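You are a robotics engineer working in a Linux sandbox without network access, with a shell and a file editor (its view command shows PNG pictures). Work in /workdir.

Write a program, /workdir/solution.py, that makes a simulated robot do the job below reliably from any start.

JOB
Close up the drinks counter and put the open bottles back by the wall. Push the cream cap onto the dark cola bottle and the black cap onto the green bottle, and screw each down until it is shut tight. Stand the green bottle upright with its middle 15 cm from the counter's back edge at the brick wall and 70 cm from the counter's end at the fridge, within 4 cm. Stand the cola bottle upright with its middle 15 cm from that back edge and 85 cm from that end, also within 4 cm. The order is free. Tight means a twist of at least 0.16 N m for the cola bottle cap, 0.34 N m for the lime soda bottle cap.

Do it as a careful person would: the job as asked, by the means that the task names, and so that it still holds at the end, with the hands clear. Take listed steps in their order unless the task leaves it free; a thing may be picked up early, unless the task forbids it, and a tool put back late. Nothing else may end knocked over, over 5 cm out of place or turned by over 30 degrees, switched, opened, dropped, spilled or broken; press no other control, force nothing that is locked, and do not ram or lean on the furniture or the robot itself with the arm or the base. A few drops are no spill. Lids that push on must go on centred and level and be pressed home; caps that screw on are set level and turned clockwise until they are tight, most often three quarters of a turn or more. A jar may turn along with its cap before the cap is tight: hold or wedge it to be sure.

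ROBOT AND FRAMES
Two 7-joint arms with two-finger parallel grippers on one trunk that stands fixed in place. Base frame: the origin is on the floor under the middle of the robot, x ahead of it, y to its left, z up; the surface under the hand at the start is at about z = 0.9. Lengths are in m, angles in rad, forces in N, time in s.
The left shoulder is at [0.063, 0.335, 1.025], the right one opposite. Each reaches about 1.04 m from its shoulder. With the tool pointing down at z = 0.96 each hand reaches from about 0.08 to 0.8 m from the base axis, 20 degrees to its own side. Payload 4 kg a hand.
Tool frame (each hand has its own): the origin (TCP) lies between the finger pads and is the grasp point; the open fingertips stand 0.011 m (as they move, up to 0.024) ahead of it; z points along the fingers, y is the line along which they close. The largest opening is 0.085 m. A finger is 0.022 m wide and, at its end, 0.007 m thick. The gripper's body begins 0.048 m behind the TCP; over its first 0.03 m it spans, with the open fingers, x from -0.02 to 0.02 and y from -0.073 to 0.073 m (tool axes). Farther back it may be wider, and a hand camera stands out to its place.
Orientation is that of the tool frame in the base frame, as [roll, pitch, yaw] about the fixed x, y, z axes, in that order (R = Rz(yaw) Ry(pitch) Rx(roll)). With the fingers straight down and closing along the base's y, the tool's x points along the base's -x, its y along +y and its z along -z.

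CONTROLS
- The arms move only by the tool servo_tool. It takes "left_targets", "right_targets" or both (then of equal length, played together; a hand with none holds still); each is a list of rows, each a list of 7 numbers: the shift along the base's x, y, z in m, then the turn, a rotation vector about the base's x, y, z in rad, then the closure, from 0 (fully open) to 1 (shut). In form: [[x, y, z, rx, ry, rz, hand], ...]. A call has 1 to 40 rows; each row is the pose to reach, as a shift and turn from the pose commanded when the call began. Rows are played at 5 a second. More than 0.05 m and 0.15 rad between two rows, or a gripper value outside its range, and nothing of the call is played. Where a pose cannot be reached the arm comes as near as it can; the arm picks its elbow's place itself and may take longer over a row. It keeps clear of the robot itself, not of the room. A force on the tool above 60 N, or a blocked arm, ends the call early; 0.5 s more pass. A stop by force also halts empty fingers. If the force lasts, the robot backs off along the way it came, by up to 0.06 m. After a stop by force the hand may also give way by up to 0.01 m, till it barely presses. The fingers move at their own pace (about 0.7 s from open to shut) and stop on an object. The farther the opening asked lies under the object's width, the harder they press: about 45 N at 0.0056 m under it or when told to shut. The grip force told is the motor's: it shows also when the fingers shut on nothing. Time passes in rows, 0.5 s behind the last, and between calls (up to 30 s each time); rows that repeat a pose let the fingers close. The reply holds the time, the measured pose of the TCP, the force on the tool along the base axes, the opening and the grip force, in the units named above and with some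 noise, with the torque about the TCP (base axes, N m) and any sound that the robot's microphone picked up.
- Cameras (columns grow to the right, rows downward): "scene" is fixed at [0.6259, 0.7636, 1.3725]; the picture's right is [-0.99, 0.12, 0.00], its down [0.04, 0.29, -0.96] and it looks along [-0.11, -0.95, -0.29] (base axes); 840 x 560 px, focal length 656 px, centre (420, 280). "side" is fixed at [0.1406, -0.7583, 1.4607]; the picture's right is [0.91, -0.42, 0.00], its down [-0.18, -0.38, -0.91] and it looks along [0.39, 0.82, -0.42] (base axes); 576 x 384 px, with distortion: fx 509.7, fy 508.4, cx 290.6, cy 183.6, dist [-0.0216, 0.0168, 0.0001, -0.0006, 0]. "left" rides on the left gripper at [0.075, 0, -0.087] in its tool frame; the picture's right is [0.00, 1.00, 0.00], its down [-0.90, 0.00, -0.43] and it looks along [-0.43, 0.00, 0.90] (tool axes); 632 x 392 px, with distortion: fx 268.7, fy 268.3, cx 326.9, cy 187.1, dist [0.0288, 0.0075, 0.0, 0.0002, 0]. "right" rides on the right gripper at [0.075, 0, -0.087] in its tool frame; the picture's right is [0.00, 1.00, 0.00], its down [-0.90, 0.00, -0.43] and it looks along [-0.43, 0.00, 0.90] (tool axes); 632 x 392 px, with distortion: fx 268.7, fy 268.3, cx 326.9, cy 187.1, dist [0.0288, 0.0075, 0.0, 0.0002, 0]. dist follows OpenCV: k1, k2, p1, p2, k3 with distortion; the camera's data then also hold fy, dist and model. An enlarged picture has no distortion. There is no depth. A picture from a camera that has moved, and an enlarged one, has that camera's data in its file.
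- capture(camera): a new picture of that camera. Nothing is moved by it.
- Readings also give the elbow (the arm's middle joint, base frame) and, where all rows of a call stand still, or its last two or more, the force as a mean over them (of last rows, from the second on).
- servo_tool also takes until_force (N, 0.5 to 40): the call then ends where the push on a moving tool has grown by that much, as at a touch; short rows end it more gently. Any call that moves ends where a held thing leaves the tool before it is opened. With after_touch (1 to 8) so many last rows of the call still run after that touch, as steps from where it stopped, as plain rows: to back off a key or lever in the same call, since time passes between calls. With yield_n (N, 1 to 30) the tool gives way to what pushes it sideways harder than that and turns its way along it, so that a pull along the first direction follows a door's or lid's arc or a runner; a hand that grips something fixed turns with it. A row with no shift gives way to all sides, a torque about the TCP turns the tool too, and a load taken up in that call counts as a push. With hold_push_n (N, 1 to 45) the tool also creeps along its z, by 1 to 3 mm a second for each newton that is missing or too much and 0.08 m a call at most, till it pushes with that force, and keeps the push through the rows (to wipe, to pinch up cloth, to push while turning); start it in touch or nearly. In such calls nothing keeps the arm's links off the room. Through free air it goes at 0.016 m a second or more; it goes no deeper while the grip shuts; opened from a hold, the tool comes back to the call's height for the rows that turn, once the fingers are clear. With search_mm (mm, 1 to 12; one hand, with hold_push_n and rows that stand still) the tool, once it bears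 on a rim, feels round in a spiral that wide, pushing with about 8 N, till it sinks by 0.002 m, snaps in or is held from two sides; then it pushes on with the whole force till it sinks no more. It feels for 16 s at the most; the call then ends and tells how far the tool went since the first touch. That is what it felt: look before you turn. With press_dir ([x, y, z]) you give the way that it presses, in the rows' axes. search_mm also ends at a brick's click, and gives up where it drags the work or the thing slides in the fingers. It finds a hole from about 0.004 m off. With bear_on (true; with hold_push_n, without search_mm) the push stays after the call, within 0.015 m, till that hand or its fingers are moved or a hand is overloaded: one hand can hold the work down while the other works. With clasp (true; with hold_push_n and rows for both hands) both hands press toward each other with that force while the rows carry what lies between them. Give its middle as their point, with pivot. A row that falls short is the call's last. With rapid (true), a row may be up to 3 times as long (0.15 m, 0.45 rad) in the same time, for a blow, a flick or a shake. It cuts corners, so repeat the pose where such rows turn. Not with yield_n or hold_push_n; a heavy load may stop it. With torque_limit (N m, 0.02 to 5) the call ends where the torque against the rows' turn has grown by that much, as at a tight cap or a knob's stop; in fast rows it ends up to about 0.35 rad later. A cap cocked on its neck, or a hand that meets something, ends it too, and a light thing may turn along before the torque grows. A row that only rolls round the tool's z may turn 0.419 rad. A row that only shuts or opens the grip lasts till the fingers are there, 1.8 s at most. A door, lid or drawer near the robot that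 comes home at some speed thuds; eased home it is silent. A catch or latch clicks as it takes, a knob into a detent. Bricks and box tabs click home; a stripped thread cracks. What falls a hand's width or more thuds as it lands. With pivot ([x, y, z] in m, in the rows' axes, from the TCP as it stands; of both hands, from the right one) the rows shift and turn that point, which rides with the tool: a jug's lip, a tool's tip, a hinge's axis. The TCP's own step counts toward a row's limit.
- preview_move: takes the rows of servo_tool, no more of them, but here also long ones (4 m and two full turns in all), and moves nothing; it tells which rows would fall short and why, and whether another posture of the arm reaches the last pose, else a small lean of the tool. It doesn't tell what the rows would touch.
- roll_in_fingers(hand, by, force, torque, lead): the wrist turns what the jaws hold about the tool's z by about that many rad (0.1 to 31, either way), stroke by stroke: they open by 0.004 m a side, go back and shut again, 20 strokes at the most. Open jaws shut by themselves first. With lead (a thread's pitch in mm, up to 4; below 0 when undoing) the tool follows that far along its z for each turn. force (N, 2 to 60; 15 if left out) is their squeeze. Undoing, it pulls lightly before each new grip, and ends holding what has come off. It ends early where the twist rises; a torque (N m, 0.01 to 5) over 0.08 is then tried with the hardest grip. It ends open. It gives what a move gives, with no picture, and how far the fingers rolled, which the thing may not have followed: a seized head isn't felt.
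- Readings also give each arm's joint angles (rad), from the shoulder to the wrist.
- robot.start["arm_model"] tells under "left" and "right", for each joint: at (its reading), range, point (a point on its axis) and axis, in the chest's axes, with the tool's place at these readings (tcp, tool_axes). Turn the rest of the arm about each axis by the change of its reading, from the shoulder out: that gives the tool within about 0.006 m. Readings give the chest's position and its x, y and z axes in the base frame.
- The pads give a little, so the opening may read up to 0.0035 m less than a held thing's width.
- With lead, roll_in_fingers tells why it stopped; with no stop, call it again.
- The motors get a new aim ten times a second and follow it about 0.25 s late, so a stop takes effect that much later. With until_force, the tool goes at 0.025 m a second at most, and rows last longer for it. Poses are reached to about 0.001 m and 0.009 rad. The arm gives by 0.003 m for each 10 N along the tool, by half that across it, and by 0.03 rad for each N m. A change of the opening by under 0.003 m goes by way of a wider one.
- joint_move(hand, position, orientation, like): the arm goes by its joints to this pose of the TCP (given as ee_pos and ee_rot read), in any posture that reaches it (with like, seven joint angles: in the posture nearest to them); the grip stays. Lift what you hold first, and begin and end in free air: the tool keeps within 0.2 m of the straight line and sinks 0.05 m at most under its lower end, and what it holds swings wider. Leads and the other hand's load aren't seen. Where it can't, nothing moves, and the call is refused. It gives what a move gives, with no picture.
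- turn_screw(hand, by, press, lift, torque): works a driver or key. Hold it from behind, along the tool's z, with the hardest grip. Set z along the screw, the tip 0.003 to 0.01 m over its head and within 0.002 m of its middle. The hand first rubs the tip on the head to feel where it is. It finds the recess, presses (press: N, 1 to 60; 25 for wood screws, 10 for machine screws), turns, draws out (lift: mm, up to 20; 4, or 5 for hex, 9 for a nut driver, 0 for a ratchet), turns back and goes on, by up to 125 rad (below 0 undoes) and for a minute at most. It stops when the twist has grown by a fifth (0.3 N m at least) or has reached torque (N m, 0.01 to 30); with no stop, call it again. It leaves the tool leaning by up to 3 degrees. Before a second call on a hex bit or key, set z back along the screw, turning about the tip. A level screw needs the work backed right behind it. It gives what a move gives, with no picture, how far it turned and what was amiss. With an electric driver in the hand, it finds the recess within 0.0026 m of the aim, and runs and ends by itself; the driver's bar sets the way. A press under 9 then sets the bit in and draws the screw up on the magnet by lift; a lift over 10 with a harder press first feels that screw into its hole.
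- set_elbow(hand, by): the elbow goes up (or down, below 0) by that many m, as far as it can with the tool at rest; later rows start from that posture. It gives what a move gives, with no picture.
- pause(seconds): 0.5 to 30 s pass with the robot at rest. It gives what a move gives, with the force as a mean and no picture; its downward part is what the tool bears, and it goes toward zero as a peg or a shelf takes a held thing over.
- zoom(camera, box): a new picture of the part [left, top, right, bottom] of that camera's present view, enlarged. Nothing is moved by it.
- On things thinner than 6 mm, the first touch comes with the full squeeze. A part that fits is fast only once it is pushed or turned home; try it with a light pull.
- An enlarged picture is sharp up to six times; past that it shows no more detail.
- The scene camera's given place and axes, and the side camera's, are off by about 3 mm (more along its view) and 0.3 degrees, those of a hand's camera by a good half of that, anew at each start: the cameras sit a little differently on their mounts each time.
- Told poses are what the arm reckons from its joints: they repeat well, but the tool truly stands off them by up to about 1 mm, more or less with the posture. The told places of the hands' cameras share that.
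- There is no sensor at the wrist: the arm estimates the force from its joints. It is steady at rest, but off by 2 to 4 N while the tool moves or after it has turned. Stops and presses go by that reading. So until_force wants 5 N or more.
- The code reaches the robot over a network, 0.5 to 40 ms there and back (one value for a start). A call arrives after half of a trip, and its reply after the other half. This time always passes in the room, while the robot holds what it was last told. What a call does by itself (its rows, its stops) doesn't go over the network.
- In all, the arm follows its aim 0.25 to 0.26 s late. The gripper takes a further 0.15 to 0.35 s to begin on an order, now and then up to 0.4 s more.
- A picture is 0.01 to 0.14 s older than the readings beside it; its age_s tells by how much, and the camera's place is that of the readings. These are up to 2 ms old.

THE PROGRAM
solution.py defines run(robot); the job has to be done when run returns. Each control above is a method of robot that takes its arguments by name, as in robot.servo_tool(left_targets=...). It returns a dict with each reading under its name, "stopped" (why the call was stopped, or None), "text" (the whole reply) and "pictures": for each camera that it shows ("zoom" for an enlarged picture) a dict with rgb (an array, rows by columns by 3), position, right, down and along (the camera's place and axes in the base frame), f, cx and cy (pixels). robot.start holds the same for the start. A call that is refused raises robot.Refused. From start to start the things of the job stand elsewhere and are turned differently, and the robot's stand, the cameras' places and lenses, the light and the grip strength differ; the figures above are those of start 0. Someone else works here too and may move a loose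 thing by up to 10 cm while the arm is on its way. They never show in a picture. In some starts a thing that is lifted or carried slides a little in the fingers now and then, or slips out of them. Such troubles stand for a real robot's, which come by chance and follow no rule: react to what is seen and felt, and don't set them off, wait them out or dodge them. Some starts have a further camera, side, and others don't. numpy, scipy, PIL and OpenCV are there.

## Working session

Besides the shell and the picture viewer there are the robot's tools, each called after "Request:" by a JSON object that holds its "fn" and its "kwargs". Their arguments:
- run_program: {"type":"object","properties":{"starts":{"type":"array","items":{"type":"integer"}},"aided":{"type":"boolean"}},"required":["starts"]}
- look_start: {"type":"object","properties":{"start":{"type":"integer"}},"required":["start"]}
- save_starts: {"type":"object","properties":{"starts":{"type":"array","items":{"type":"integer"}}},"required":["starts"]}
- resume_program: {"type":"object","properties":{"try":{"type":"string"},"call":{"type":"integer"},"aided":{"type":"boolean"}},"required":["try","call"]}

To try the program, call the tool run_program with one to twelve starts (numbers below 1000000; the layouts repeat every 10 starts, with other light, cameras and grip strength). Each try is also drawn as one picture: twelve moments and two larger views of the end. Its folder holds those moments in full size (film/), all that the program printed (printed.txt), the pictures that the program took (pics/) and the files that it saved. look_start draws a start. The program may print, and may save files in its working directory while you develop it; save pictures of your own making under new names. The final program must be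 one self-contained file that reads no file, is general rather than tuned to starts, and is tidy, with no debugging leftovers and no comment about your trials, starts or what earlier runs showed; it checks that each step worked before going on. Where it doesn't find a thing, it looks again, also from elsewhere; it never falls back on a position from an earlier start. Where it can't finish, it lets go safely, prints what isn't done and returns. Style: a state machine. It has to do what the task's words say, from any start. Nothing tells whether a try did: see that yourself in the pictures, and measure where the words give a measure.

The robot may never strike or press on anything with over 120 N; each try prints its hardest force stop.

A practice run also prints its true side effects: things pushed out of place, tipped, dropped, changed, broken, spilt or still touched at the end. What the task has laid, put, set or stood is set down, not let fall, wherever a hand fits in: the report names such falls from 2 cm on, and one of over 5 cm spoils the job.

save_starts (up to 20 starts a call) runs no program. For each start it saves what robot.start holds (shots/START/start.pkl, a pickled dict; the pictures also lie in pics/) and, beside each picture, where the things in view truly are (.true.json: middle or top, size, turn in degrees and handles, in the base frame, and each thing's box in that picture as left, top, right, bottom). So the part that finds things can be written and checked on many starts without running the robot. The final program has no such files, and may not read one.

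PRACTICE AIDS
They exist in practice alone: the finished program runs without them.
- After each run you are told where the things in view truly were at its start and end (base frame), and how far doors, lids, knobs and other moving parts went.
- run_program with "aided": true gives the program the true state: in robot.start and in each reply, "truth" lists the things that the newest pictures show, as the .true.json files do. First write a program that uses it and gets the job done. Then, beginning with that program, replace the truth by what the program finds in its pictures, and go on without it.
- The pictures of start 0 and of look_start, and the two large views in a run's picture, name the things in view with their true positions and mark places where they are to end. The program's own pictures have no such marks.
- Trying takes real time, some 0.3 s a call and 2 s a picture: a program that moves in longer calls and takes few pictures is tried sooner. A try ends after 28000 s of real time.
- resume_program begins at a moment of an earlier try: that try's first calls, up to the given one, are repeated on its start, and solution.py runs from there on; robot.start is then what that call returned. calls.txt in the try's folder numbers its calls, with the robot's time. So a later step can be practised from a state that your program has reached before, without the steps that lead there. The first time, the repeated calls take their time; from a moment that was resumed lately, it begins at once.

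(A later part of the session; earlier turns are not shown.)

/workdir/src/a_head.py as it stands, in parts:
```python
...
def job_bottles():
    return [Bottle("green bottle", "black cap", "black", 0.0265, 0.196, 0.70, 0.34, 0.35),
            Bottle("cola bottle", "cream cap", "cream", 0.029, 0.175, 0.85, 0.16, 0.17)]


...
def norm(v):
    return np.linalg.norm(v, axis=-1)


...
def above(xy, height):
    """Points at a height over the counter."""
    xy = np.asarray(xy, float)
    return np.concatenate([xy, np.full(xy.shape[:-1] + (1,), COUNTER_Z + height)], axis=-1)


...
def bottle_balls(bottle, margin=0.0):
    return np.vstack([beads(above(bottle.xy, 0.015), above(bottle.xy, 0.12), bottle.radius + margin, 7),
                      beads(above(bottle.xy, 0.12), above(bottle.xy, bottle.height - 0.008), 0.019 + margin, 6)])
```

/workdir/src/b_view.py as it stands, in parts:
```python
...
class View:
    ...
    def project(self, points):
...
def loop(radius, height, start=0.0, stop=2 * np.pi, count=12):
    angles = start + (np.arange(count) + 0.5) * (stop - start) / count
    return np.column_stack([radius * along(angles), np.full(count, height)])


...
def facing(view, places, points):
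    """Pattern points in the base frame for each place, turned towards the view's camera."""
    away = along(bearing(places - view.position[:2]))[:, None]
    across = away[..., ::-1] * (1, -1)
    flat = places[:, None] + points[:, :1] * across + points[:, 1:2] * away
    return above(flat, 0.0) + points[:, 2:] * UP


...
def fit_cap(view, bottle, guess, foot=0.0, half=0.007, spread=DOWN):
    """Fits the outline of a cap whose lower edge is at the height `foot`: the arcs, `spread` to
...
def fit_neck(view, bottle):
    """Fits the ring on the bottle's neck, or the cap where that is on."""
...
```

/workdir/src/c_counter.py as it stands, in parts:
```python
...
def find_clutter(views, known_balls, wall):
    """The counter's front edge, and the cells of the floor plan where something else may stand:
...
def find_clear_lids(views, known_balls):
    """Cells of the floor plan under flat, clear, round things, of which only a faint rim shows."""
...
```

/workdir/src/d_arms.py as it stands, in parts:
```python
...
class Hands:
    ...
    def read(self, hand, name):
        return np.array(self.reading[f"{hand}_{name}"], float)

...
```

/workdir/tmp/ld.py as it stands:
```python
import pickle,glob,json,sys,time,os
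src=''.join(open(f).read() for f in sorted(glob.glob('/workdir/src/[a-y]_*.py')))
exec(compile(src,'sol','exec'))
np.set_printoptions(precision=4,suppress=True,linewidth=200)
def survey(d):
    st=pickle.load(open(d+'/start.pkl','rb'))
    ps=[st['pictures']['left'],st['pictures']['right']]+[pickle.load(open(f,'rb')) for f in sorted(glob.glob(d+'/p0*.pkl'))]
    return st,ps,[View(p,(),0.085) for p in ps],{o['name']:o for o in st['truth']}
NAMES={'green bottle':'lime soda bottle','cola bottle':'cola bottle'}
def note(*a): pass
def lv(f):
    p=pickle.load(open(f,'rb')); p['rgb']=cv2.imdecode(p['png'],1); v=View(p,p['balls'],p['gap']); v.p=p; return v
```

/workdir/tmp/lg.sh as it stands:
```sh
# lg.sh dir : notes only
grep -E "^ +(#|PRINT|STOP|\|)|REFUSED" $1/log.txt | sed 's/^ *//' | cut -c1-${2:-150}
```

```bash
cd /workdir; grep -n -E "set_cap|screw|T cola" runs/012_start4/log.txt | cut -c1-190 | sed -n 8,75p
```

```text
85:      T cola bottle [0.406, 0.057, 0.987] yaw -37.0 tilt 0
88:      T cola bottle [0.406, 0.057, 0.988] yaw -37.0 tilt 0
91:      T cola bottle [0.406, 0.057, 0.987] yaw -37.0 tilt 0
116:      T cola bottle cap [0.41, 0.2, 0.908] yaw -90.0 tilt 1
120:      T cola bottle cap [0.41, 0.2, 0.942] yaw -90.0 tilt 1
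122:      T cola bottle cap [0.406, 0.057, 1.132] yaw -102.0 tilt 1
123:61 t=122.2 set_cap/glide L [0.4069, 0.0583, 1.1178] F[0.9, -0.6, 0.0] M[0.18, 0.32, 0.0] gap 0.0316 28.7N elz 1.4258 q3 0.171
124:      T cola bottle cap [0.406, 0.058, 1.101] yaw -102.0 tilt 1
125:62 t=None set_cap/cap_in_fingers/look
128:63 t=124.0 set_cap/glide L [0.4069, 0.0577, 1.1056] F[-0.1, -0.5, 1.5] M[0.12, 0.23, -0.05] gap 0.0316 28.5N elz 1.426 q3 0.171
129:      T cola bottle cap [0.406, 0.058, 1.088] yaw -102.0 tilt 1
130:64 t=128.8 set_cap/feel_down L [0.4079, 0.0573, 1.0913] F[2.0, -1.3, -1.7] M[0.23, -0.09, -0.11] gap 0.0316 28.6N elz 1.4259 q3 0.169
133:      T cola bottle [0.406, 0.057, 0.988] yaw -37.0 tilt 0
134:      T cola bottle cap [0.407, 0.058, 1.074] yaw -103.0 tilt 1
136:65 t=131.3 set_cap L [0.4075, 0.0563, 1.0907] F[-0.6, -0.3, 7.9] M[0.0, 0.12, -0.03] gap 0.0316 29.1N elz 1.4261 q3 -0.003
137:      T cola bottle cap [0.407, 0.057, 1.073] yaw -160.0 tilt 1
138:66 t=133.0 set_cap/grip L [0.4076, 0.0562, 1.0907] F[0.7, -0.6, -2.7] M[0.19, -0.02, 0.02] gap 0.0448 0.1N elz 1.4261 q3 -0.003
139:      T cola bottle cap [0.406, 0.057, 1.073] yaw -160.0 tilt 0
140:67 t=135.6 screw/glide L [0.4066, 0.0587, 1.0809] F[0.6, 1.6, -2.0] M[-0.27, 0.08, -0.11] gap 0.0448 0.0N elz 1.4249 q3 0.171
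141:68 t=136.9 screw/grip L [0.407, 0.0587, 1.081] F[-0.3, -0.5, -3.1] M[0.03, -0.06, -0.04] gap 0.0312 8.1N elz 1.424 q3 0.171
142:69 t=146.2 screw L [0.4081, 0.0587, 1.075] F[1.4, 1.9, 6.2] M[-0.36, -0.09, 0.22] gap 0.0312 11.8N elz 1.42 q3 -0.597
143:      T cola bottle cap [0.406, 0.057, 1.071] yaw -13.0 tilt 0
144:70 t=148.7 screw/felt_twist
145:71 t=150.4 screw/grip L [0.4081, 0.0587, 1.075] F[0.0, 1.2, -2.2] M[-0.17, -0.13, -0.04] gap 0.0444 0.1N elz 1.4202 q3 -0.599
146:      T cola bottle cap [0.406, 0.057, 1.071] yaw -12.0 tilt 0
147:72 t=152.9 screw/felt_twist
149:73 t=154.3 screw/grip L [0.4082, 0.0587, 1.0751] F[-1.6, -0.8, -1.6] M[0.07, -0.4, 0.14] gap 0.0312 9.3N elz 1.4202 q3 -0.599
150:74 t=163.6 screw L [0.4081, 0.0575, 1.0724] F[-2.0, -1.5, 6.4] M[-0.09, -0.8, 0.25] gap 0.0308 11.9N elz 1.4082 q3 -0.866
151:      T cola bottle cap [0.406, 0.058, 1.071] yaw -13.0 tilt 0
152:75 t=166.1 screw/felt_twist
153:76 t=167.8 screw/grip L [0.4081, 0.0573, 1.0724] F[-1.0, -2.7, -0.7] M[0.45, -0.57, 0.12] gap 0.0444 0.1N elz 1.4082 q3 -0.866
154:      T cola bottle cap [0.406, 0.057, 1.071] yaw -13.0 tilt 0
155:77 t=170.3 screw/felt_twist
157:78 t=175.5 screw/glide L [0.4073, 0.0582, 1.0759] F[1.2, 1.6, -1.8] M[0.01, 0.16, 0.0] gap 0.0444 0.0N elz 1.425 q3 -0.269
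158:79 t=180.2 screw/glide L [0.4076, 0.0587, 1.0824] F[0.6, -0.4, -3.5] M[0.0, 0.08, 0.08] gap 0.0444 0.2N elz 1.4241 q3 0.18
159:80 t=181.5 screw/grip L [0.4071, 0.0585, 1.0825] F[-0.8, -0.9, -3.5] M[0.25, -0.05, 0.05] gap 0.0312 8.6N elz 1.4251 q3 0.18
160:81 t=191.6 screw L [0.4089, 0.058, 1.0717] F[1.9, -1.6, 7.8] M[0.22, 0.04, 0.21] gap 0.0312 10.2N elz 1.425 q3 -0.098
161:82 t=194.1 screw/felt_twist
162:83 t=195.9 screw/grip L [0.409, 0.0582, 1.0718] F[-0.8, -0.1, -1.0] M[0.26, -0.09, 0.01] gap 0.044 0.1N elz 1.425 q3 -0.098
163:84 t=198.4 screw/felt_twist
165:85 t=199.7 screw/grip L [0.409, 0.0581, 1.0719] F[-0.6, 1.0, -1.6] M[0.05, -0.07, 0.08] gap 0.0312 28.9N elz 1.425 q3 -0.098
166:86 t=203.1 screw L [0.4099, 0.0576, 1.0723] F[1.2, 0.4, -2.0] M[0.02, 0.21, 0.34] gap 0.0308 28.6N elz 1.4241 q3 -0.15
169:      T cola bottle [0.406, 0.057, 0.988] yaw -38.0 tilt 0
170:      T cola bottle cap [0.406, 0.057, 1.071] yaw -15.0 tilt 0
171:87 t=205.6 screw/felt_twist
172:      T cola bottle cap [0.406, 0.057, 1.071] yaw -14.0 tilt 0
173:88 t=206.9 screw/grip L [0.4099, 0.0577, 1.0723] F[3.2, 1.2, -1.7] M[-0.11, 0.46, -0.15] gap 0.044 0.0N elz 1.4241 q3 -0.15
174:      T cola bottle [0.406, 0.057, 0.987] yaw -38.0 tilt 0
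175:89 t=209.4 screw/felt_twist
177:90 t=210.7 screw/grip L [0.4099, 0.0576, 1.0724] F[1.8, 1.4, -1.8] M[-0.19, 0.35, -0.15] gap 0.0308 28.7N elz 1.4241 q3 -0.15
178:91 t=211.8 screw L [0.4104, 0.0575, 1.0723] F[-0.1, 0.6, 0.0] M[0.18, 0.04, -0.06] gap 0.0312 28.7N elz 1.4249 q3 -0.159
181:      T cola bottle [0.406, 0.057, 0.988] yaw -39.0 tilt 0
182:      T cola bottle cap [0.406, 0.057, 1.071] yaw -15.0 tilt 0
183:92 t=214.3 screw/felt_twist
184:93 t=215.7 screw/grip L [0.4104, 0.0576, 1.0723] F[1.7, -0.6, -1.3] M[0.3, 0.28, -0.07] gap 0.044 0.1N elz 1.4249 q3 -0.157
185:94 t=218.2 screw/felt_twist
187:95 t=219.5 screw/grip L [0.4104, 0.0575, 1.0724] F[2.4, -0.7, -0.4] M[0.31, 0.38, -0.02] gap 0.0312 28.3N elz 1.4249 q3 -0.157
188:      T cola bottle [0.406, 0.057, 0.987] yaw -39.0 tilt 0
189:96 t=220.7 screw L [0.4105, 0.0575, 1.0726] F[-0.5, -0.1, -2.6] M[0.18, 0.0, 0.16] gap 0.0312 28.7N elz 1.4251 q3 -0.168
192:      T cola bottle [0.407, 0.057, 0.988] yaw -40.0 tilt 0
193:      T cola bottle cap [0.406, 0.057, 1.071] yaw -16.0 tilt 0
194:97 t=223.2 screw/felt_twist
195:      T cola bottle cap [0.407, 0.057, 1.071] yaw -16.0 tilt 0
196:98 t=224.7 screw/grip L [0.4106, 0.0576, 1.0726] F[1.1, -0.5, -2.6] M[0.1, 0.29, 0.07] gap 0.044 0.1N elz 1.4251 q3 -0.168
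197:      T cola bottle [0.407, 0.057, 0.987] yaw -40.0 tilt 0
198:99 t=227.2 screw/felt_twist
200:100 t=228.8 screw/grip L [0.4106, 0.0575, 1.0726] F[0.6, 1.2, -1.6] M[-0.19, 0.18, 0.01] gap 0.0312 28.6N elz 1.4251 q3 -0.168
201:101 t=230.8 screw L [0.4116, 0.0572, 1.0725] F[-0.4, 0.5, -2.2] M[0.05, 0.16, 0.03] gap 0.0312 28.5N elz 1.424 q3 -0.188
```

```bash
cd /workdir; for s in 1 2 3 5 6 7 8 9; do echo == $s; bash tmp/lg.sh runs/012_start$s 120 | grep -E "twist|option|PRINT|sunk|searched|slide|capped" | grep -v "Not done" | tr '\n' ';' | sed 's/# //g; s/option //g; s/ bottle//g' | cut -c1-1100; echo; done
```

```text
== 1
green left 1.5268;green right 1.3859;cola left 6.5708;cola right inf;PRINT fetch_cap: there is no room to pick up the black cap;green left inf;green right inf;cola left inf;cola right inf;

== 2
green left 1.3628;green right inf;cola left 1.3885;cola right inf;slide [ 0.0003 -0.001   0.001 ];sunk 0.0087 True;twist [0.23 0.21] 4.1818;twist [0.2  0.18] 1.2168;twist [0.12 0.06] 1.5947;twist [-0.15 -0.12] 0.3165;twist [0.14 0.16] 0.1049;twist [0.68 0.43] 1.5997;capped [-0.     -0.0008] 1.5638;cola left inf;cola right inf;

== 3
green left 4.5617;green right 1.674;cola left inf;cola right 0.6119;slide [ 0.0014 -0.0001  0.001 ];sunk 0.0086 True;twist [ 0.   -0.07] 4.1976;twist [0.31 0.09] 1.1851;twist [0.16 0.21] 1.602;twist [0.43 0.2 ] 0.0502;capped [ 0.0011 -0.0006] 1.6703;green left inf;green right inf;

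== 5
green left 0.9918;green right 6.2403;cola left 2.1819;cola right 0.7891;slide [-0.0002 -0.0004  0.    ];sunk 0.009 True;twist [ 0.07 -0.05] 4.1975;twist [0.22 0.24] 1.1974;twist [0.09 0.08] 1.6049;twist [0.15 0.2 ] 0.0596;twist [ 0.03 -0.01] 0.0423;twist [0.12 0.16] 0.0519;twist [0.19 0.15] 0.0461;twist [0.15 0.33] 0.0363;PRINT screw: the cream cap did not get tight;green left inf;green right inf;cola left inf;cola right inf;

== 6
green left 0.6071;green right inf;cola left 5.2754;cola right 4.5288;slide [-0.0008 -0.     -0.001 ];sunk 0.0085 True;twist [0.33 0.19] 4.2019;twist [0.25 0.05] 1.1911;twist [0.32 0.3 ] 1.6021;twist [0.01 0.08] 0.302;twist [0.12 0.14] 0.0898;twist [0.06 0.15] 0.3346;twist [-0.26 -0.25] 0.0546;twist [-0.11 -0.11] 0.0887;PRINT screw: the black cap did not get tight;green left 0.6071;green right 3.0049;cola left 5.2737;cola right 0.9169;slide [0.0002 0.0005 0.    ];sunk 0.009 True;twist [-0.1  -0.24] 3.876;twist [-0.03  0.01] 1.5195;twist [-0.17 -0.32] 1.0572;twist [0.08 0.16] 0.0494;twist [ 0.2  -0.01] 0.0438;twist [0.25 0.13] 0.0382;twist [0.14 0.08] 0.0412;twist [0.09 0.21] 0.0468;PRINT screw: the cream cap did not get tight;green left inf;green right inf;cola left inf;cola right inf;

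== 7
green left 1.0357;green right 6.4362;cola left 4.9805;cola right inf;slide [-0.0005  0.0002 -0.001 ];sunk -0.001 True;searched 0.0076 True;twist [-0.08 -0.17] 3.8412;twist [0.25 0.34] 1.5544;twist [0.29 0.37] 1.5875;twist [-0.06 -0.05] 0.2221;twist [0.07 0.15] 0.037;twist [-0.24 -0.17] 0.0497;twist [0.17 0.24] 0.048;twist [0.02 0.04] 0.0462;PRINT screw: the black cap did not get tight;PRINT survey: not found: green;green left 0.5878;green right 2.5029;cola left 4.8492;cola right inf;twist [-0.26 -0.3 ] 1.9029;twist [0.42 0.26] 1.5944;twist [0.36 0.44] 1.5952;twist [0.12 0.14] 0.0597;twist [0.14 0.01] 0.0501;twist [0.11 0.19] 0.0555;twist [0.27 0.26] 0.0531;twist [0.29 0.34] 0.0572;PRINT screw: the black cap did not get tight;PRINT survey: not found: green;green left 0.5323;green right 2.6514;cola left 4.8553;cola right inf;twist [-0.22 -0.26] 2.9478;twist [0.19 0.15] 1.5796;twist [0.41 0.17] 0.8685;twist [ 0.04 -0.03] 0.0708;twist [0.09 0.24] 0.0547;twist [0.22 0.02] 0.0512;twist [-0.16 -0.15] 0.0603;twist [-0.02  0.07] 0.0486;PRINT screw: the black cap did not get tight;PRINT survey

== 8
green left 0.6211;green right 5.6437;cola left 6.0119;cola right 2.3801;slide [-0.0009  0.0009 -0.001 ];sunk -0.0004 True;searched -0.0003 True;PRINT set_cap: the black cap did not go over the neck;green left inf;green right inf;cola left inf;cola right inf;

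== 9
green left 3.9243;green right 7.7313;cola left 4.0821;cola right 2.1516;slide [0.0001 0.0004 0.    ];sunk 0.0083 True;twist [0.15 0.16] 4.2023;twist [0.08 0.1 ] 1.1821;twist [0.12 0.19] 1.6055;twist [0.1  0.22] 0.0397;twist [0.17 0.1 ] 0.0494;twist [ 0.05 -0.05] 0.0392;twist [0.09 0.09] 0.0458;twist [0.11 0.25] 0.0509;PRINT screw: the cream cap did not get tight;green left inf;green right inf;cola left inf;cola right inf;
```

```bash
cd /workdir; ls runs/012_start4 | tr '\n' ' '; for s in 1 2 3 4 5 6 7 8 9; do grep -m1 "grip_bottle/grip" runs/012_start$s/log.txt | grep -o "gap.*N"; done; cat tmp/t6.py; cat tmp/pm.py
```

```text
calls.txt film film.png log.txt pics printed.txt solution.py v001_survey.pkl v002_survey.pkl v003_survey.pkl v004_survey.pkl v005_survey.pkl v006_survey.pkl v007_survey.pkl v008_survey.pkl v009_survey.pkl v010_take_bottle.pkl v011_take_bottle.pkl v012_take_bottle.pkl v013_take_bottle.pkl v014_carry.pkl v015_carry.pkl v016_sight_neck.pkl v017_sight_neck.pkl v018_fetch_cap.pkl v019_fetch_cap.pkl v020_fetch_cap.pkl v021_fetch_cap.pkl v022_set_cap.pkl v023_survey.pkl v024_survey.pkl v025_survey.pkl v026_survey.pkl v027_survey.pkl v028_survey.pkl gap 0.052 25.2N
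gap 0.0525 25.9N
gap 0.0564 44.3N
gap 0.0568 29.0N
gap 0.0572 39.7N
gap 0.0524 31.7N
gap 0.0512 41.5N
gap 0.0512 27.3N
gap 0.0564 35.2N
exec(open('tmp/ld.py').read())
maps=[]; out={}
for d in sorted(glob.glob('runs/010_*')):
    st,ps,vs,tr=survey(d); bs=job_bottles()
    for b in bs: b.xy=np.array(tr[NAMES[b.name]]["centre"][:2]); b.cap_xy=np.array(tr[NAMES[b.name]+" cap"]["centre"][:2])
    balls=np.vstack([bottle_balls(b,0.012) for b in bs]+[[*above(b.cap_xy,0.007),0.03] for b in bs])
    c=tr['counter']['top']; w=np.array([c[0]+0.44,0]); t=time.time()
    cl,front=find_clutter(vs,balls,w); lid=find_clear_lids(vs,balls); print(c,front,time.time()-t)
    out[d[-1]]=(c,cl,lid,front)
    im=np.uint8(np.dstack([~cl*255]*3)); im[lid,0]=0;im[lid,2]=255; maps.append(cv2.resize(im[::-1,::-1],None,fx=3,fy=3,interpolation=0))
pickle.dump(out,open('tmp/maps.pkl','wb'))
cv2.imwrite('tmp/a.png',np.vstack([np.hstack(maps[:3]),np.hstack(maps[3:])]))
for k in range(10):
    T={}
    for f in glob.glob(f'shots/{k}/pics/*.true.json'):
        j=json.load(open(f))
        for o in (j if isinstance(j,list) else j.get('things',j.get('objects'))): T[o['name']]=o
    print(k,T['counter']['top'],pickle.load(open(f'shots/{k}/start.pkl','rb'))['chest position'])
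import pickle,sys,glob,numpy as np,cv2,os
# montage of pickled pictures: pm.py out cols scale files...
out,cols,W=sys.argv[1],int(sys.argv[2]),int(sys.argv[3]); ims=[]
for f in sys.argv[4:]:
    p=pickle.load(open(f,'rb')) if f.endswith('pkl') else 0; im=(p['rgb'] if 'rgb' in p else cv2.imdecode(p['png'],1))[:,:,::-1].copy() if f.endswith('pkl') else cv2.imread(f)
    H=int(W*392/632); s=min(W/im.shape[1],H/im.shape[0])
    im=cv2.resize(im,None,fx=s,fy=s,interpolation=cv2.INTER_AREA); o=np.zeros((H,W,3),np.uint8); o[:im.shape[0],:im.shape[1]]=im[:H,:W]
    cv2.putText(o,f.split('/')[1][-9:]+' '+os.path.basename(f)[:-4],(5,16),0,0.5,(0,255,255),1); ims.append(o)
while len(ims)%cols: ims.append(ims[0]*0)
cv2.imwrite(out,np.vstack([np.hstack(ims[i:i+cols]) for i in range(0,len(ims),cols)]))
```

```bash
cd /workdir; cat > tmp/t10.py <<'E'
exec(open('tmp/ld.py').read())
def surveys(d):
    fs=sorted(glob.glob(d+'/v*_survey.pkl')); groups=[]
    for f in fs:
        n=int(os.path.basename(f)[1:4])
        if groups and n==groups[-1][-1][0]+1: groups[-1].append((n,f))
        else: groups.append([(n,f)])
    return [[f for _,f in g] for g in groups]
def mapof(fs):
    vs=[lv(f) for f in fs]; tr=vs[-1].p['truth']; bs=job_bottles()
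    for b in bs: b.xy=np.array(tr[NAMES[b.name]]["centre"][:2]); b.cap_xy=np.array(tr[NAMES[b.name]+" cap"]["centre"][:2])
    balls=np.vstack([bottle_balls(b,0.012) for b in bs]+[[*above(b.cap_xy,0.007),0.03] for b in bs])
    c=tr['counter']['top']; w=np.array([c[0]+0.44,0])
    cl,front=find_clutter(vs,balls,w); lid=find_clear_lids(vs,balls); print(fs[0],len(fs),c,front)
    im=np.uint8(np.dstack([~cl*255]*3)); im[lid,0]=0;im[lid,2]=255
    im=cv2.resize(im[::-1,::-1],None,fx=3,fy=3,interpolation=0)
    px=lambda xy:(int((0.9-xy[1])*300),int((1.3-xy[0])*300))
    for b,col in zip(bs,((0,200,0),(0,0,200))):
        cv2.circle(im,px(b.xy),8,col,2); cv2.circle(im,px(b.cap_xy),4,col,1)
    for o in tr.values():
        if 'centre' in o: cv2.circle(im,px(o['centre']),2,(255,0,255),-1)
    return im
if __name__=='__main__':
    maps=[]
    for d in sys.argv[1:]:
        g=surveys(d); maps.append(np.hstack([mapof(x) for x in (g[0],g[1][:6])]))
    cv2.imwrite('tmp/a.png',np.vstack(maps))
E
python3 tmp/t10.py runs/012_start4 runs/012_start2; python3 tmp/pm.py tmp/b.png 3 500 runs/012_start4/v02[3-8]*
```

```text
runs/012_start4/v001_survey.pkl 9 [0.61, 0.087, 0.9] 0.20999999999999983
runs/012_start4/v023_survey.pkl 6 [0.61, 0.087, 0.9] 0.019999999999999934
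runs/012_start2/v001_survey.pkl 9 [0.61, 0.087, 0.9] 0.20999999999999983
runs/012_start2/v026_survey.pkl 6 [0.61, 0.087, 0.9] -0.03000000000000004
```

View /workdir/tmp/a.png

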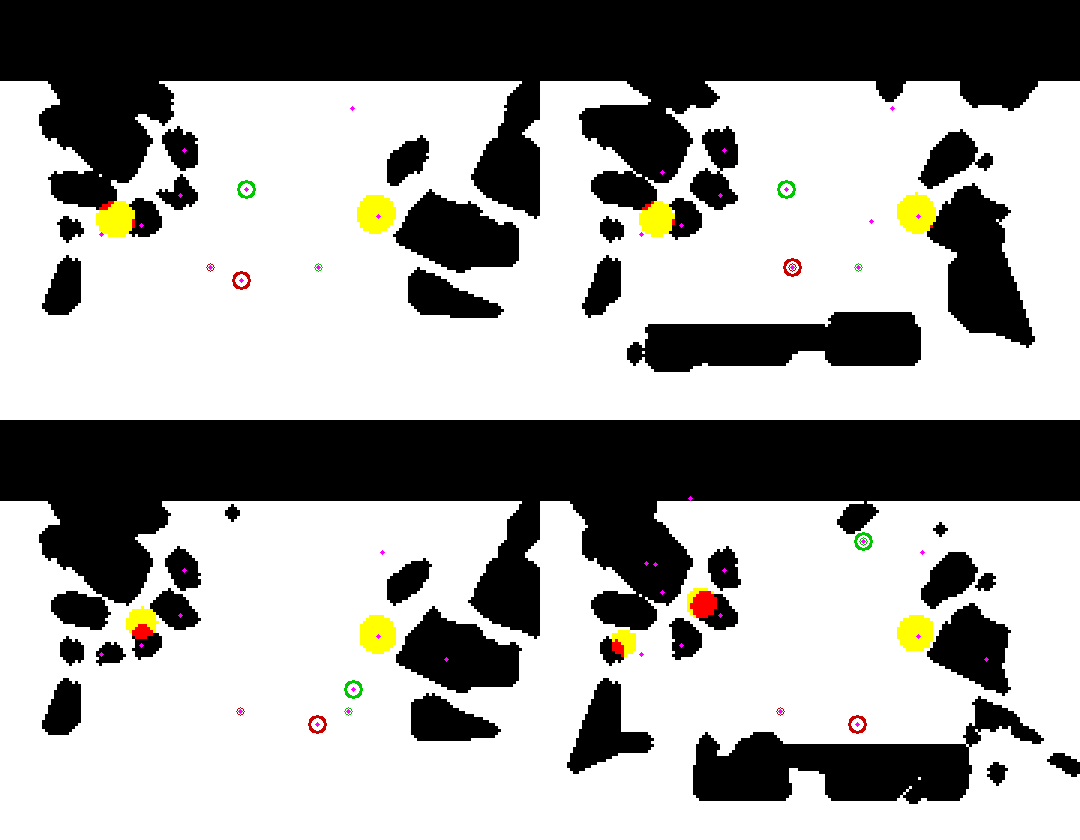

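View /workdir/tmp/b.png

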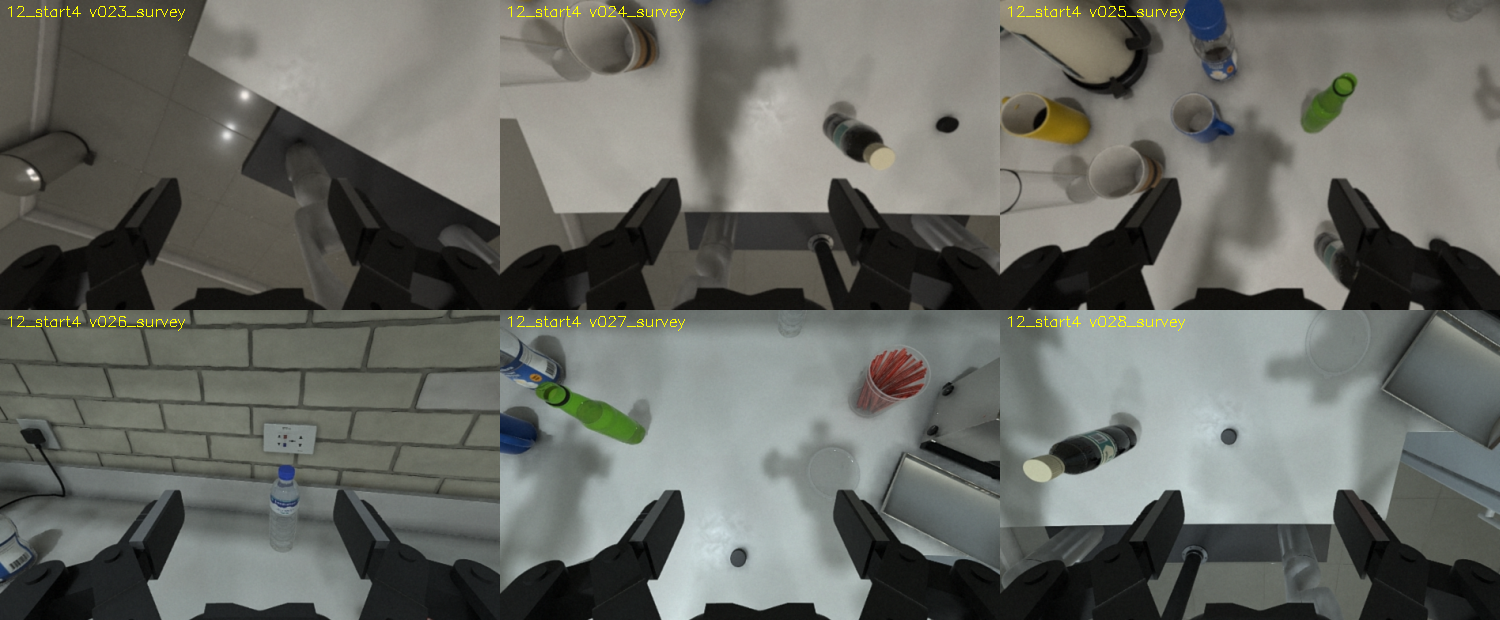

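```bash
cd /workdir; grep -n -B22 -A3 "PRINT set_cap" runs/012_start8/log.txt | cut -c1-230; grep -E "# (neck|ring|cap fit)|T lime" runs/012_start8/log.txt | head -24| cut -c1-140; grep "# survey green" runs/012_start7/log.txt; ls runs/012_start8 runs/012_start7 | tr '\n' ' '
```

```text
116-59 t=121.8 fetch_cap/glide R [0.3485, -0.2619, 0.9601] F[2.7, 0.4, -0.8] M[-0.12, 0.81, -0.21] gap 0.0313 27.8N elz 1.4441 q3 -0.105
117-      T lime soda bottle cap [0.349, -0.259, 0.942] yaw -90.0 tilt 0
118-60 t=128.2 fetch_cap/glide R [0.4378, -0.1698, 1.1496] F[2.2, -1.1, -1.0] M[0.19, 0.6, 0.25] gap 0.0313 27.0N elz 1.433 q3 -0.353
119-      T lime soda bottle cap [0.437, -0.172, 1.132] yaw 70.0 tilt 0
120-61 t=131.9 fetch_cap/glide R [0.498, -0.1057, 1.1502] F[0.7, 0.1, -0.2] M[-0.22, -0.12, -0.09] gap 0.0313 27.9N elz 1.391 q3 -0.712
121-      T lime soda bottle cap [0.501, -0.105, 1.132] yaw -179.0 tilt 1
122-62 t=133.0 set_cap/glide R [0.498, -0.1054, 1.1385] F[1.1, 0.5, -0.5] M[-0.03, 0.12, -0.05] gap 0.0313 27.6N elz 1.3899 q3 -0.712
123-      T lime soda bottle cap [0.501, -0.105, 1.12] yaw -179.0 tilt 0
124-63 t=None set_cap/cap_in_fingers/look
125-      view 22
126-      # slide [-0.0009  0.0009 -0.001 ]
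127-64 t=134.8 set_cap/glide R [0.4982, -0.1055, 1.127] F[-0.1, 0.3, -0.4] M[0.0, -0.14, -0.2] gap 0.0313 27.3N elz 1.3909 q3 -0.719
128-      T lime soda bottle cap [0.501, -0.105, 1.109] yaw -179.0 tilt 0
129-65 t=137.6 set_cap/feel_down R [0.4977, -0.1051, 1.1214] F[-0.1, -0.2, 0.6] M[0.0, 0.0, 0.15] gap 0.0313 27.7N elz 1.3901 q3 -0.742
130-      STOP stopped in row 11 (right hand): the force on the tool changed by as much as was asked; the commanded pose now lies on the row's line, as far along as the tool got
131-      | stopped in row 11 (right hand): the force on the tool changed by as much as was asked; the commanded pose now lies on the row's line, as far along as the tool got
132-      T lime soda bottle cap [0.5, -0.105, 1.103] yaw -179.0 tilt 0
133-      # sunk -0.0004 True
134-66 t=154.8 set_cap R [0.4976, -0.1055, 1.1213] F[0.3, -1.5, 7.4] M[0.14, 0.38, -0.01] gap 0.0313 27.7N elz 1.391 q3 -0.738
135-      | the right tool went since the first touch: [0.0, -0.0005, 0.0]
136-      T lime soda bottle [0.497, -0.104, 0.998] yaw 95.0 tilt 0
137-      # searched -0.0003 True
138:      PRINT set_cap: the black cap did not go over the neck
139-67 t=160.3 let_go/glide R [0.4084, -0.2002, 1.1457] F[2.1, 0.5, -1.0] M[0.02, 1.12, 0.28] gap 0.0313 27.9N elz 1.4409 q3 -0.234
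140-      T lime soda bottle [0.497, -0.105, 0.998] yaw 95.0 tilt 0
141-      T lime soda bottle cap [0.406, -0.201, 1.128] yaw 18.0 tilt 1
      T lime soda bottle [0.516, -0.025, 0.998] yaw 92.0 tilt 0
      T lime soda bottle cap [0.348, -0.26, 0.907] yaw -90.0 tilt 0
      T lime soda bottle [0.516, -0.024, 0.998] yaw 93.0 tilt 0
      T lime soda bottle [0.516, -0.025, 1.009] yaw 93.0 tilt 0
      T lime soda bottle [0.496, -0.104, 1.009] yaw 93.0 tilt 0
      T lime soda bottle [0.496, -0.105, 0.998] yaw 93.0 tilt 0
      T lime soda bottle [0.497, -0.105, 0.998] yaw 93.0 tilt 0
      # ring green bottle [ 0.4986 -0.1038] 1.0179 ERRmm [1.6 1.2]
      # ring green bottle [ 0.4967 -0.1069] 2.1845 ERRmm [-0.3 -1.9]
      # neck green bottle [ 0.4977 -0.1054] [ 0.001  -0.0015] ERRmm [ 0.7 -0.4]
      # cap fit black cap [ 0.3489 -0.2599] 0.5647 1.622 ERRmm [0.9 0.1]
      # cap fit black cap [ 0.3488 -0.2621] 0.797 1.3962 ERRmm [ 0.8 -2.1]
      # cap fit black cap [ 0.3489 -0.2625] 0.7729 1.365 ERRmm [ 0.9 -2.5]
      T lime soda bottle cap [0.349, -0.26, 0.908] yaw -90.0 tilt 0
      T lime soda bottle cap [0.349, -0.259, 0.942] yaw -90.0 tilt 0
      T lime soda bottle cap [0.437, -0.172, 1.132] yaw 70.0 tilt 0
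      T lime soda bottle cap [0.501, -0.105, 1.132] yaw -179.0 tilt 1
      T lime soda bottle cap [0.501, -0.105, 1.12] yaw -179.0 tilt 0
      T lime soda bottle cap [0.501, -0.105, 1.109] yaw -179.0 tilt 0
      T lime soda bottle cap [0.5, -0.105, 1.103] yaw -179.0 tilt 0
      T lime soda bottle [0.497, -0.104, 0.998] yaw 95.0 tilt 0
      T lime soda bottle [0.497, -0.105, 0.998] yaw 95.0 tilt 0
      T lime soda bottle cap [0.406, -0.201, 1.128] yaw 18.0 tilt 1
      T lime soda bottle cap [0.349, -0.26, 0.926] yaw -90.0 tilt 0
      # survey green bottle [ 0.4222 -0.209 ] 0.8063 ERRmm [-2.8 -2. ]
      # survey green bottle [ 0.5039 -0.1938] 0.228 ERRmm [ 2.9 -5.8]
      # survey green bottle [ 0.4974 -0.1837] 0.4054 ERRmm [-3.6  4.3]
      # survey green bottle [ 0.4987 -0.1901] 0.2585 ERRmm [ 0.7 -6.1]
      # survey green bottle [ 0.4937 -0.1803] 0.395 ERRmm [-4.3  3.7]
      # survey green bottle [ 0.5001 -0.1887] 0.2557 ERRmm [ 5.1 -6.7]
      # survey green bottle [ 0.4924 -0.18  ] 0.3927 ERRmm [-2.6  2. ]
runs/012_start7: calls.txt film film.png log.txt pics printed.txt solution.py v001_survey.pkl v002_survey.pkl v003_survey.pkl v004_survey.pkl v005_survey.pkl v006_survey.pkl v007_survey.pkl v008_survey.pkl v009_survey.pkl v010_take_bottle.pkl v011_take_bottle.pkl v012_take_bottle.pkl v013_take_bottle.pkl v014_carry.pkl v015_carry.pkl v016_sight_neck.pkl v017_sight_neck.pkl v018_fetch_cap.pkl v019_fetch_cap.pkl v020_fetch_cap.pkl v021_fetch_cap.pkl v022_set_cap.pkl v023_survey.pkl v024_survey.pkl v025_survey.pkl v026_survey.pkl v027_survey.pkl v028_survey.pkl v029_survey.pkl v030_survey.pkl v031_survey.pkl v032_survey.pkl v033_survey.pkl v034_survey.pkl v035_take_bottle.pkl v036_take_bottle.pkl v037_take_bottle.pkl v038_take_bottle.pkl v039_carry.pkl v040_carry.pkl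 v041_sight_neck.pkl v042_sight_neck.pkl v043_survey.pkl v044_survey.pkl v045_survey.pkl v046_survey.pkl v047_survey.pkl v048_survey.pkl v049_survey.pkl v050_survey.pkl v051_survey.pkl v052_survey.pkl v053_survey.pkl v054_survey.pkl v055_take_bottle.pkl v056_take_bottle.pkl v057_take_bottle.pkl v058_take_bottle.pkl v059_carry.pkl v060_carry.pkl v061_sight_neck.pkl v062_sight_neck.pkl v063_survey.pkl v064_survey.pkl v065_survey.pkl v066_survey.pkl v067_survey.pkl v068_survey.pkl v069_survey.pkl v070_survey.pkl v071_survey.pkl v072_survey.pkl v073_survey.pkl v074_survey.pkl v075_take_bottle.pkl v076_take_bottle.pkl v077_take_bottle.pkl v078_take_bottle.pkl v079_carry.pkl v080_carry.pkl v081_sight_neck.pkl v082_sight_neck.pkl  runs/012_start8: calls.txt film film.png log.txt pics printed.txt solution.py v001_survey.pkl v002_survey.pkl v003_survey.pkl v004_survey.pkl v005_survey.pkl v006_survey.pkl v007_survey.pkl v008_survey.pkl v009_survey.pkl v010_take_bottle.pkl v011_take_bottle.pkl v012_take_bottle.pkl v013_take_bottle.pkl v014_carry.pkl v015_carry.pkl v016_sight_neck.pkl v017_sight_neck.pkl v018_fetch_cap.pkl v019_fetch_cap.pkl v020_fetch_cap.pkl v021_fetch_cap.pkl v022_set_cap.pkl v023_survey.pkl v024_survey.pkl v025_survey.pkl v026_survey.pkl v027_survey.pkl v028_survey.pkl 
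```

```bash
cd /workdir; cat > tmp/t11.py <<'E'
exec(open('tmp/ld.py').read())
# crops round the true cap / neck with the true outline drawn
ims=[]
name=sys.argv[1]
for f in sys.argv[2:]:
    v=lv(f); o=v.p['truth'][name]; c=np.array(o['centre'])
    if 'cap' not in name: c[2]=0.9+(0.196 if 'lime' in name else 0.175)-0.014
    px=v.project(c); h=55; S=4
    x0,y0=int(px[0])-h,int(px[1])-h
    M=np.float32([[S,0,-x0*S+S/2],[0,S,-y0*S+S/2]])
    im=cv2.warpAffine(v.p['rgb'][:,:,::-1],M,(2*h*S,2*h*S),flags=cv2.INTER_CUBIC)
    im=np.uint8(255*(im/255)**0.6)
    cv2.putText(im,f[-26:],(3,14),0,0.5,(0,255,255),1)
    ims.append(im)
while len(ims)%4: ims.append(ims[0]*0)
cv2.imwrite('tmp/a.png',np.vstack([np.hstack(ims[i:i+4]) for i in range(0,len(ims),4)]))
E
python3 tmp/t11.py "lime soda bottle cap" runs/012_start8/v0{19,20,21,22}* runs/012_start7/v0{19,20,21,22}*;  python3 tmp/pm.py tmp/b.png 3 500 runs/012_start7/v02[3-8]*
```

```text
(no output)
```

View /workdir/tmp/a.png

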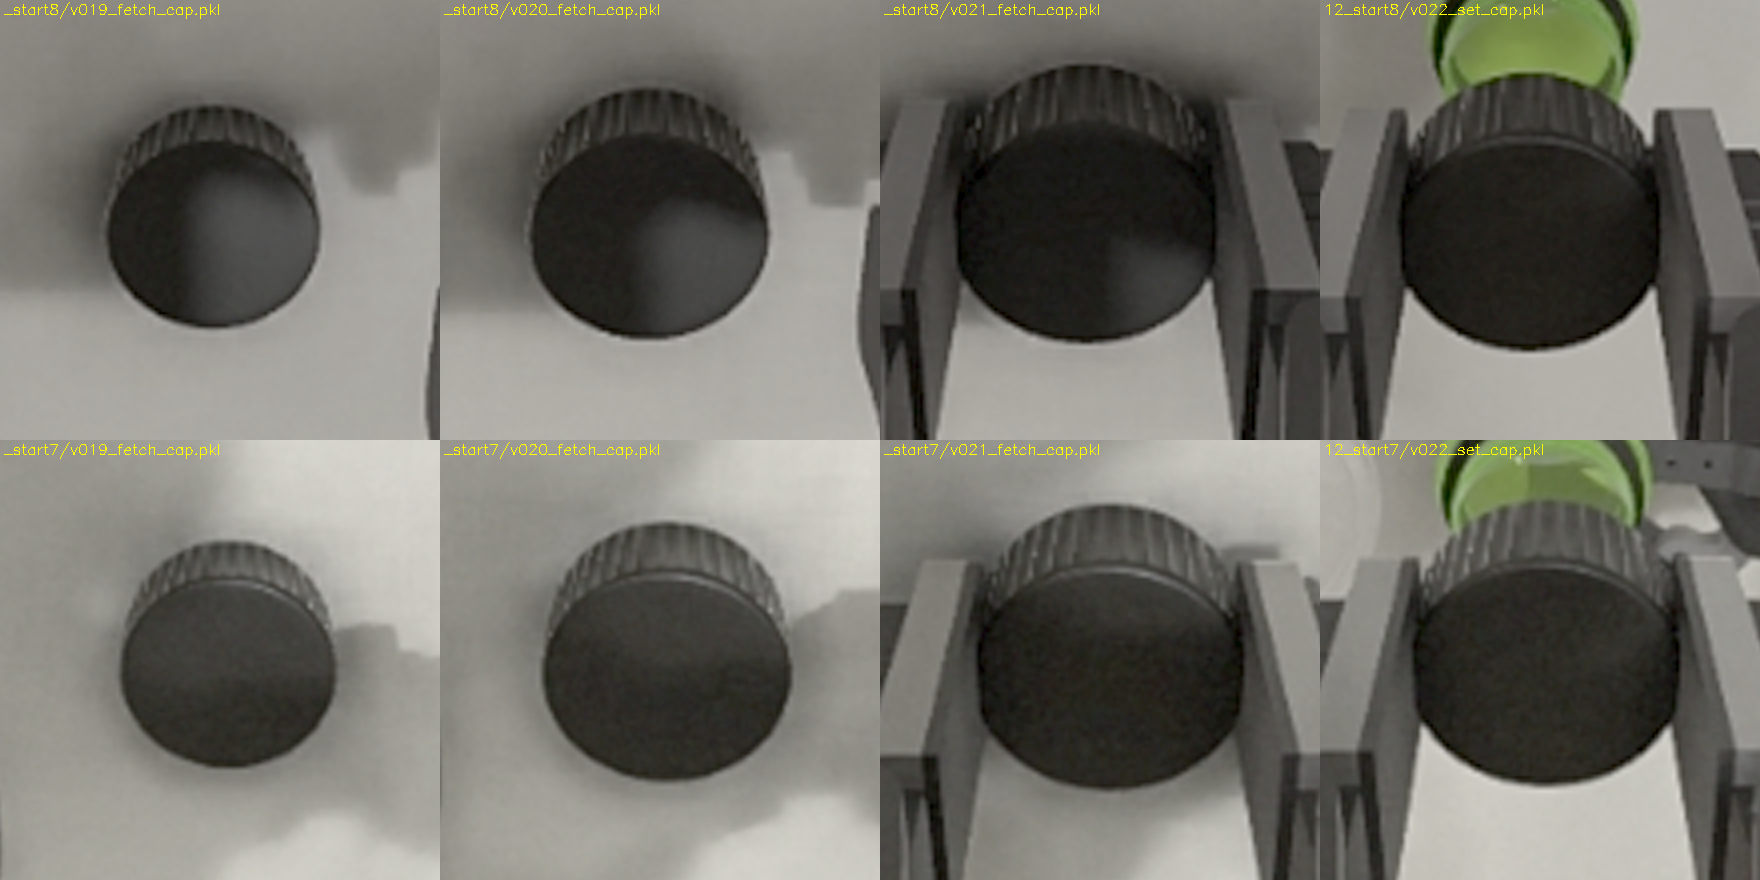

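View /workdir/tmp/b.png

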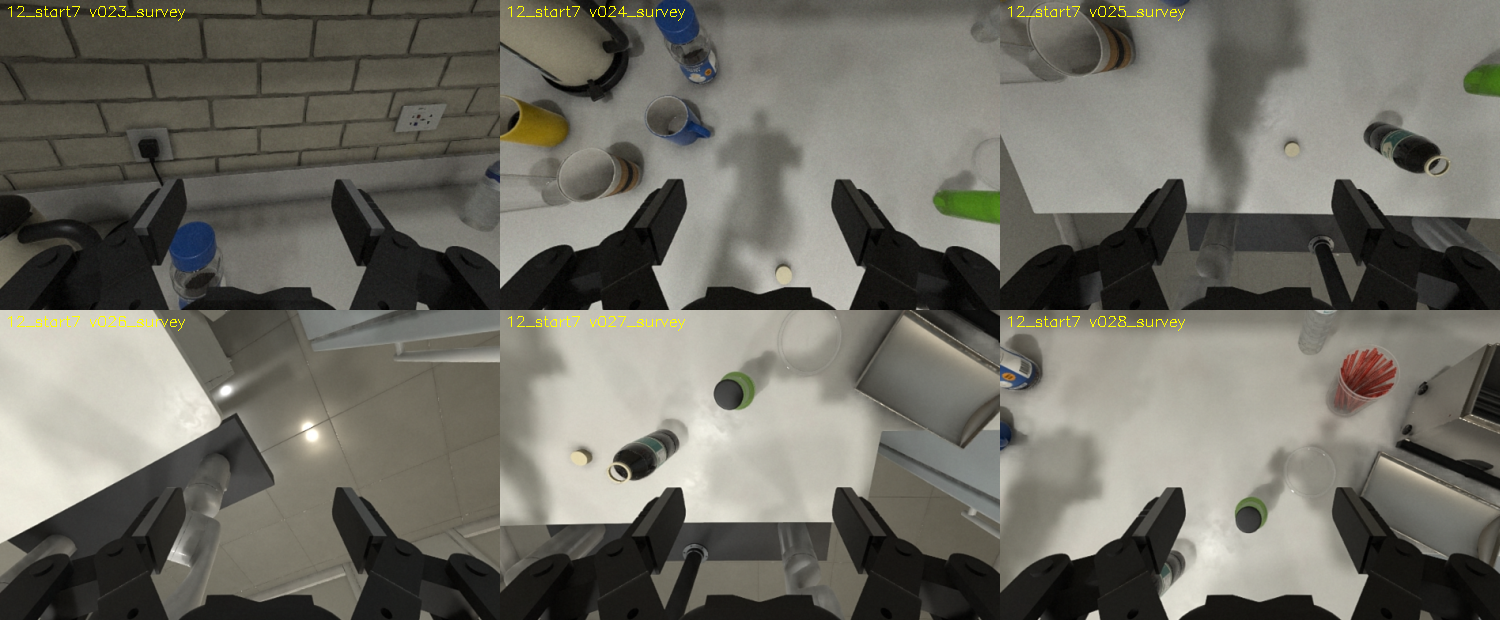

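```bash
cd /workdir; cat > tmp/t12.py <<'E'
exec(open('tmp/ld.py').read())
ims=[]
for d in sorted(glob.glob('runs/01[12]_*')):
    fs=sorted(glob.glob(d+'/v*.pkl'))
    for i,f in enumerate(fs):
        if 'sight_neck' in f and 'sight_neck' in fs[i-1] and i+2<len(fs) and 'fetch_cap' in fs[i+2]:
            vs=[lv(x) for x in fs[i-1:i+4]]
            T=vs[1].p['truth']
            b=min(job_bottles(),key=lambda b:norm(np.array(T[NAMES[b.name]]['centre'][:2])-(vs[0].position[:2]+vs[1].position[:2])/2))
            b.xy=np.array(T[NAMES[b.name]]['centre'][:2]); out=[]
            for k,v in enumerate(vs):
                ty=v.axes[0][:2]/norm(v.axes[0][:2]); tx=np.array([-ty[1],ty[0]])
                if k<2: xy,c=fit_neck(v,b); e=xy-b.xy
                elif k==2: continue
                else:
                    t=np.array(v.p['truth'][NAMES[b.name]+' cap']['centre'][:2]); xy,c=fit_cap(v,b,t); e=xy-t
                out.append(f"({1000*e@tx:5.1f},{1000*e@ty:5.1f}|{c:.1f})")
                if k<2 and 'green' in b.name:
                    px=v.project(above(b.xy,b.height-0.014)); h=45; S=4; x0,y0=int(px[0])-h,int(px[1])-h
                    im=cv2.warpAffine(v.p['rgb'][:,:,::-1],np.float32([[S,0,-x0*S],[0,S,-y0*S]]),(2*h*S,2*h*S),flags=cv2.INTER_CUBIC); im=np.uint8(255*(im/255)**0.6)
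                    for q in v.project(facing(v,xy[None],loop(0.014,b.height-0.014,count=24))[0]): cv2.circle(im,(int((q[0]-x0)*S),int((q[1]-y0)*S)),1,(0,0,255),-1)
                    cv2.putText(im,d[5:],(3,14),0,0.5,(0,255,255),1); ims.append(im)
            print(d[5:],b.name[:4],*out)
while len(ims)%4: ims.append(ims[0]*0)
cv2.imwrite('tmp/a.png',np.vstack([np.hstack(ims[i:i+4]) for i in range(0,len(ims),4)][-3:]))
E
python3 tmp/t12.py
```

```text
011_start0 gree ( -0.9, -0.4|1.1) ( -1.0, -0.4|2.3) ( -0.9,  0.4|1.8) ( -0.6,  0.3|1.6)
011_start0 cola ( -1.5, -2.2|2.2) ( -2.5, -0.9|2.3) ( -2.4, -1.3|1.7) ( -2.3, -1.4|1.7)
011_start0 cola ( -2.3, -2.1|2.2) ( -1.6, -0.8|2.3) ( -2.6, -1.0|1.7) ( -2.6, -0.8|1.7)
011_start1 cola ( -1.5,  1.5|2.2) ( -1.4,  0.7|2.3) ( -1.5,  1.2|1.3) ( -1.3,  1.4|1.1)
011_start1 gree ( -1.6,  0.4|2.4) ( -1.4,  1.3|1.7) ( -1.8,  1.4|1.5) ( -1.7,  1.4|1.4)
011_start3 cola (  1.4,  1.0|2.2) (  0.7,  0.0|2.2) (  1.1,  0.7|1.4) (  1.4,  0.5|1.3)
011_start3 cola (  1.6,  1.0|2.2) (  0.7,  0.1|2.2) (  1.8,  0.3|1.4) (  1.8,  0.5|1.2)
011_start3 cola (  1.2,  1.0|2.2) (  0.3,  0.2|2.2) (  0.8,  0.1|1.3) (  1.2,  0.2|1.2)
012_start2 gree (  0.7, -0.4|1.8) (  0.6, -2.2|2.0) (  1.7, -0.8|1.4) (  2.0, -0.8|1.3)
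012_start3 cola (  0.2,  1.0|2.2) (  1.7,  0.1|2.3) (  1.2,  0.5|1.4) (  1.2,  0.5|1.3)
012_start4 cola (  1.5, -3.8|2.3) (  1.3, -0.8|2.3) (  1.2, -1.2|1.4) (  1.3, -1.2|1.3)
012_start5 cola (  1.2,  1.8|2.4) (  1.7,  1.4|2.4) (  2.2,  1.5|1.8) (  2.3,  1.5|1.8)
012_start6 gree (  0.4, -0.2|2.6) (  0.3,  0.7|1.8) (  0.8,  0.7|1.7) (  0.4,  0.8|1.6)
012_start6 cola ( -0.1, -1.2|2.1) (  0.1, -1.9|2.2) ( -0.3, -1.5|1.8) (  0.0, -1.4|1.8)
012_start7 gree (  3.2,  0.5|2.3) (  1.5, -0.4|1.6) (  2.0,  0.3|1.3) (  2.1,  0.5|1.1)
012_start8 gree (  1.7, -1.1|1.0) (  0.4, -2.0|2.2) (  3.2, -2.2|1.4) (  3.5, -2.3|1.4)
012_start9 cola (  1.6, -0.9|2.3) (  1.4, -0.8|2.2) (  1.6, -0.9|1.5) (  1.7, -0.9|1.4)
```

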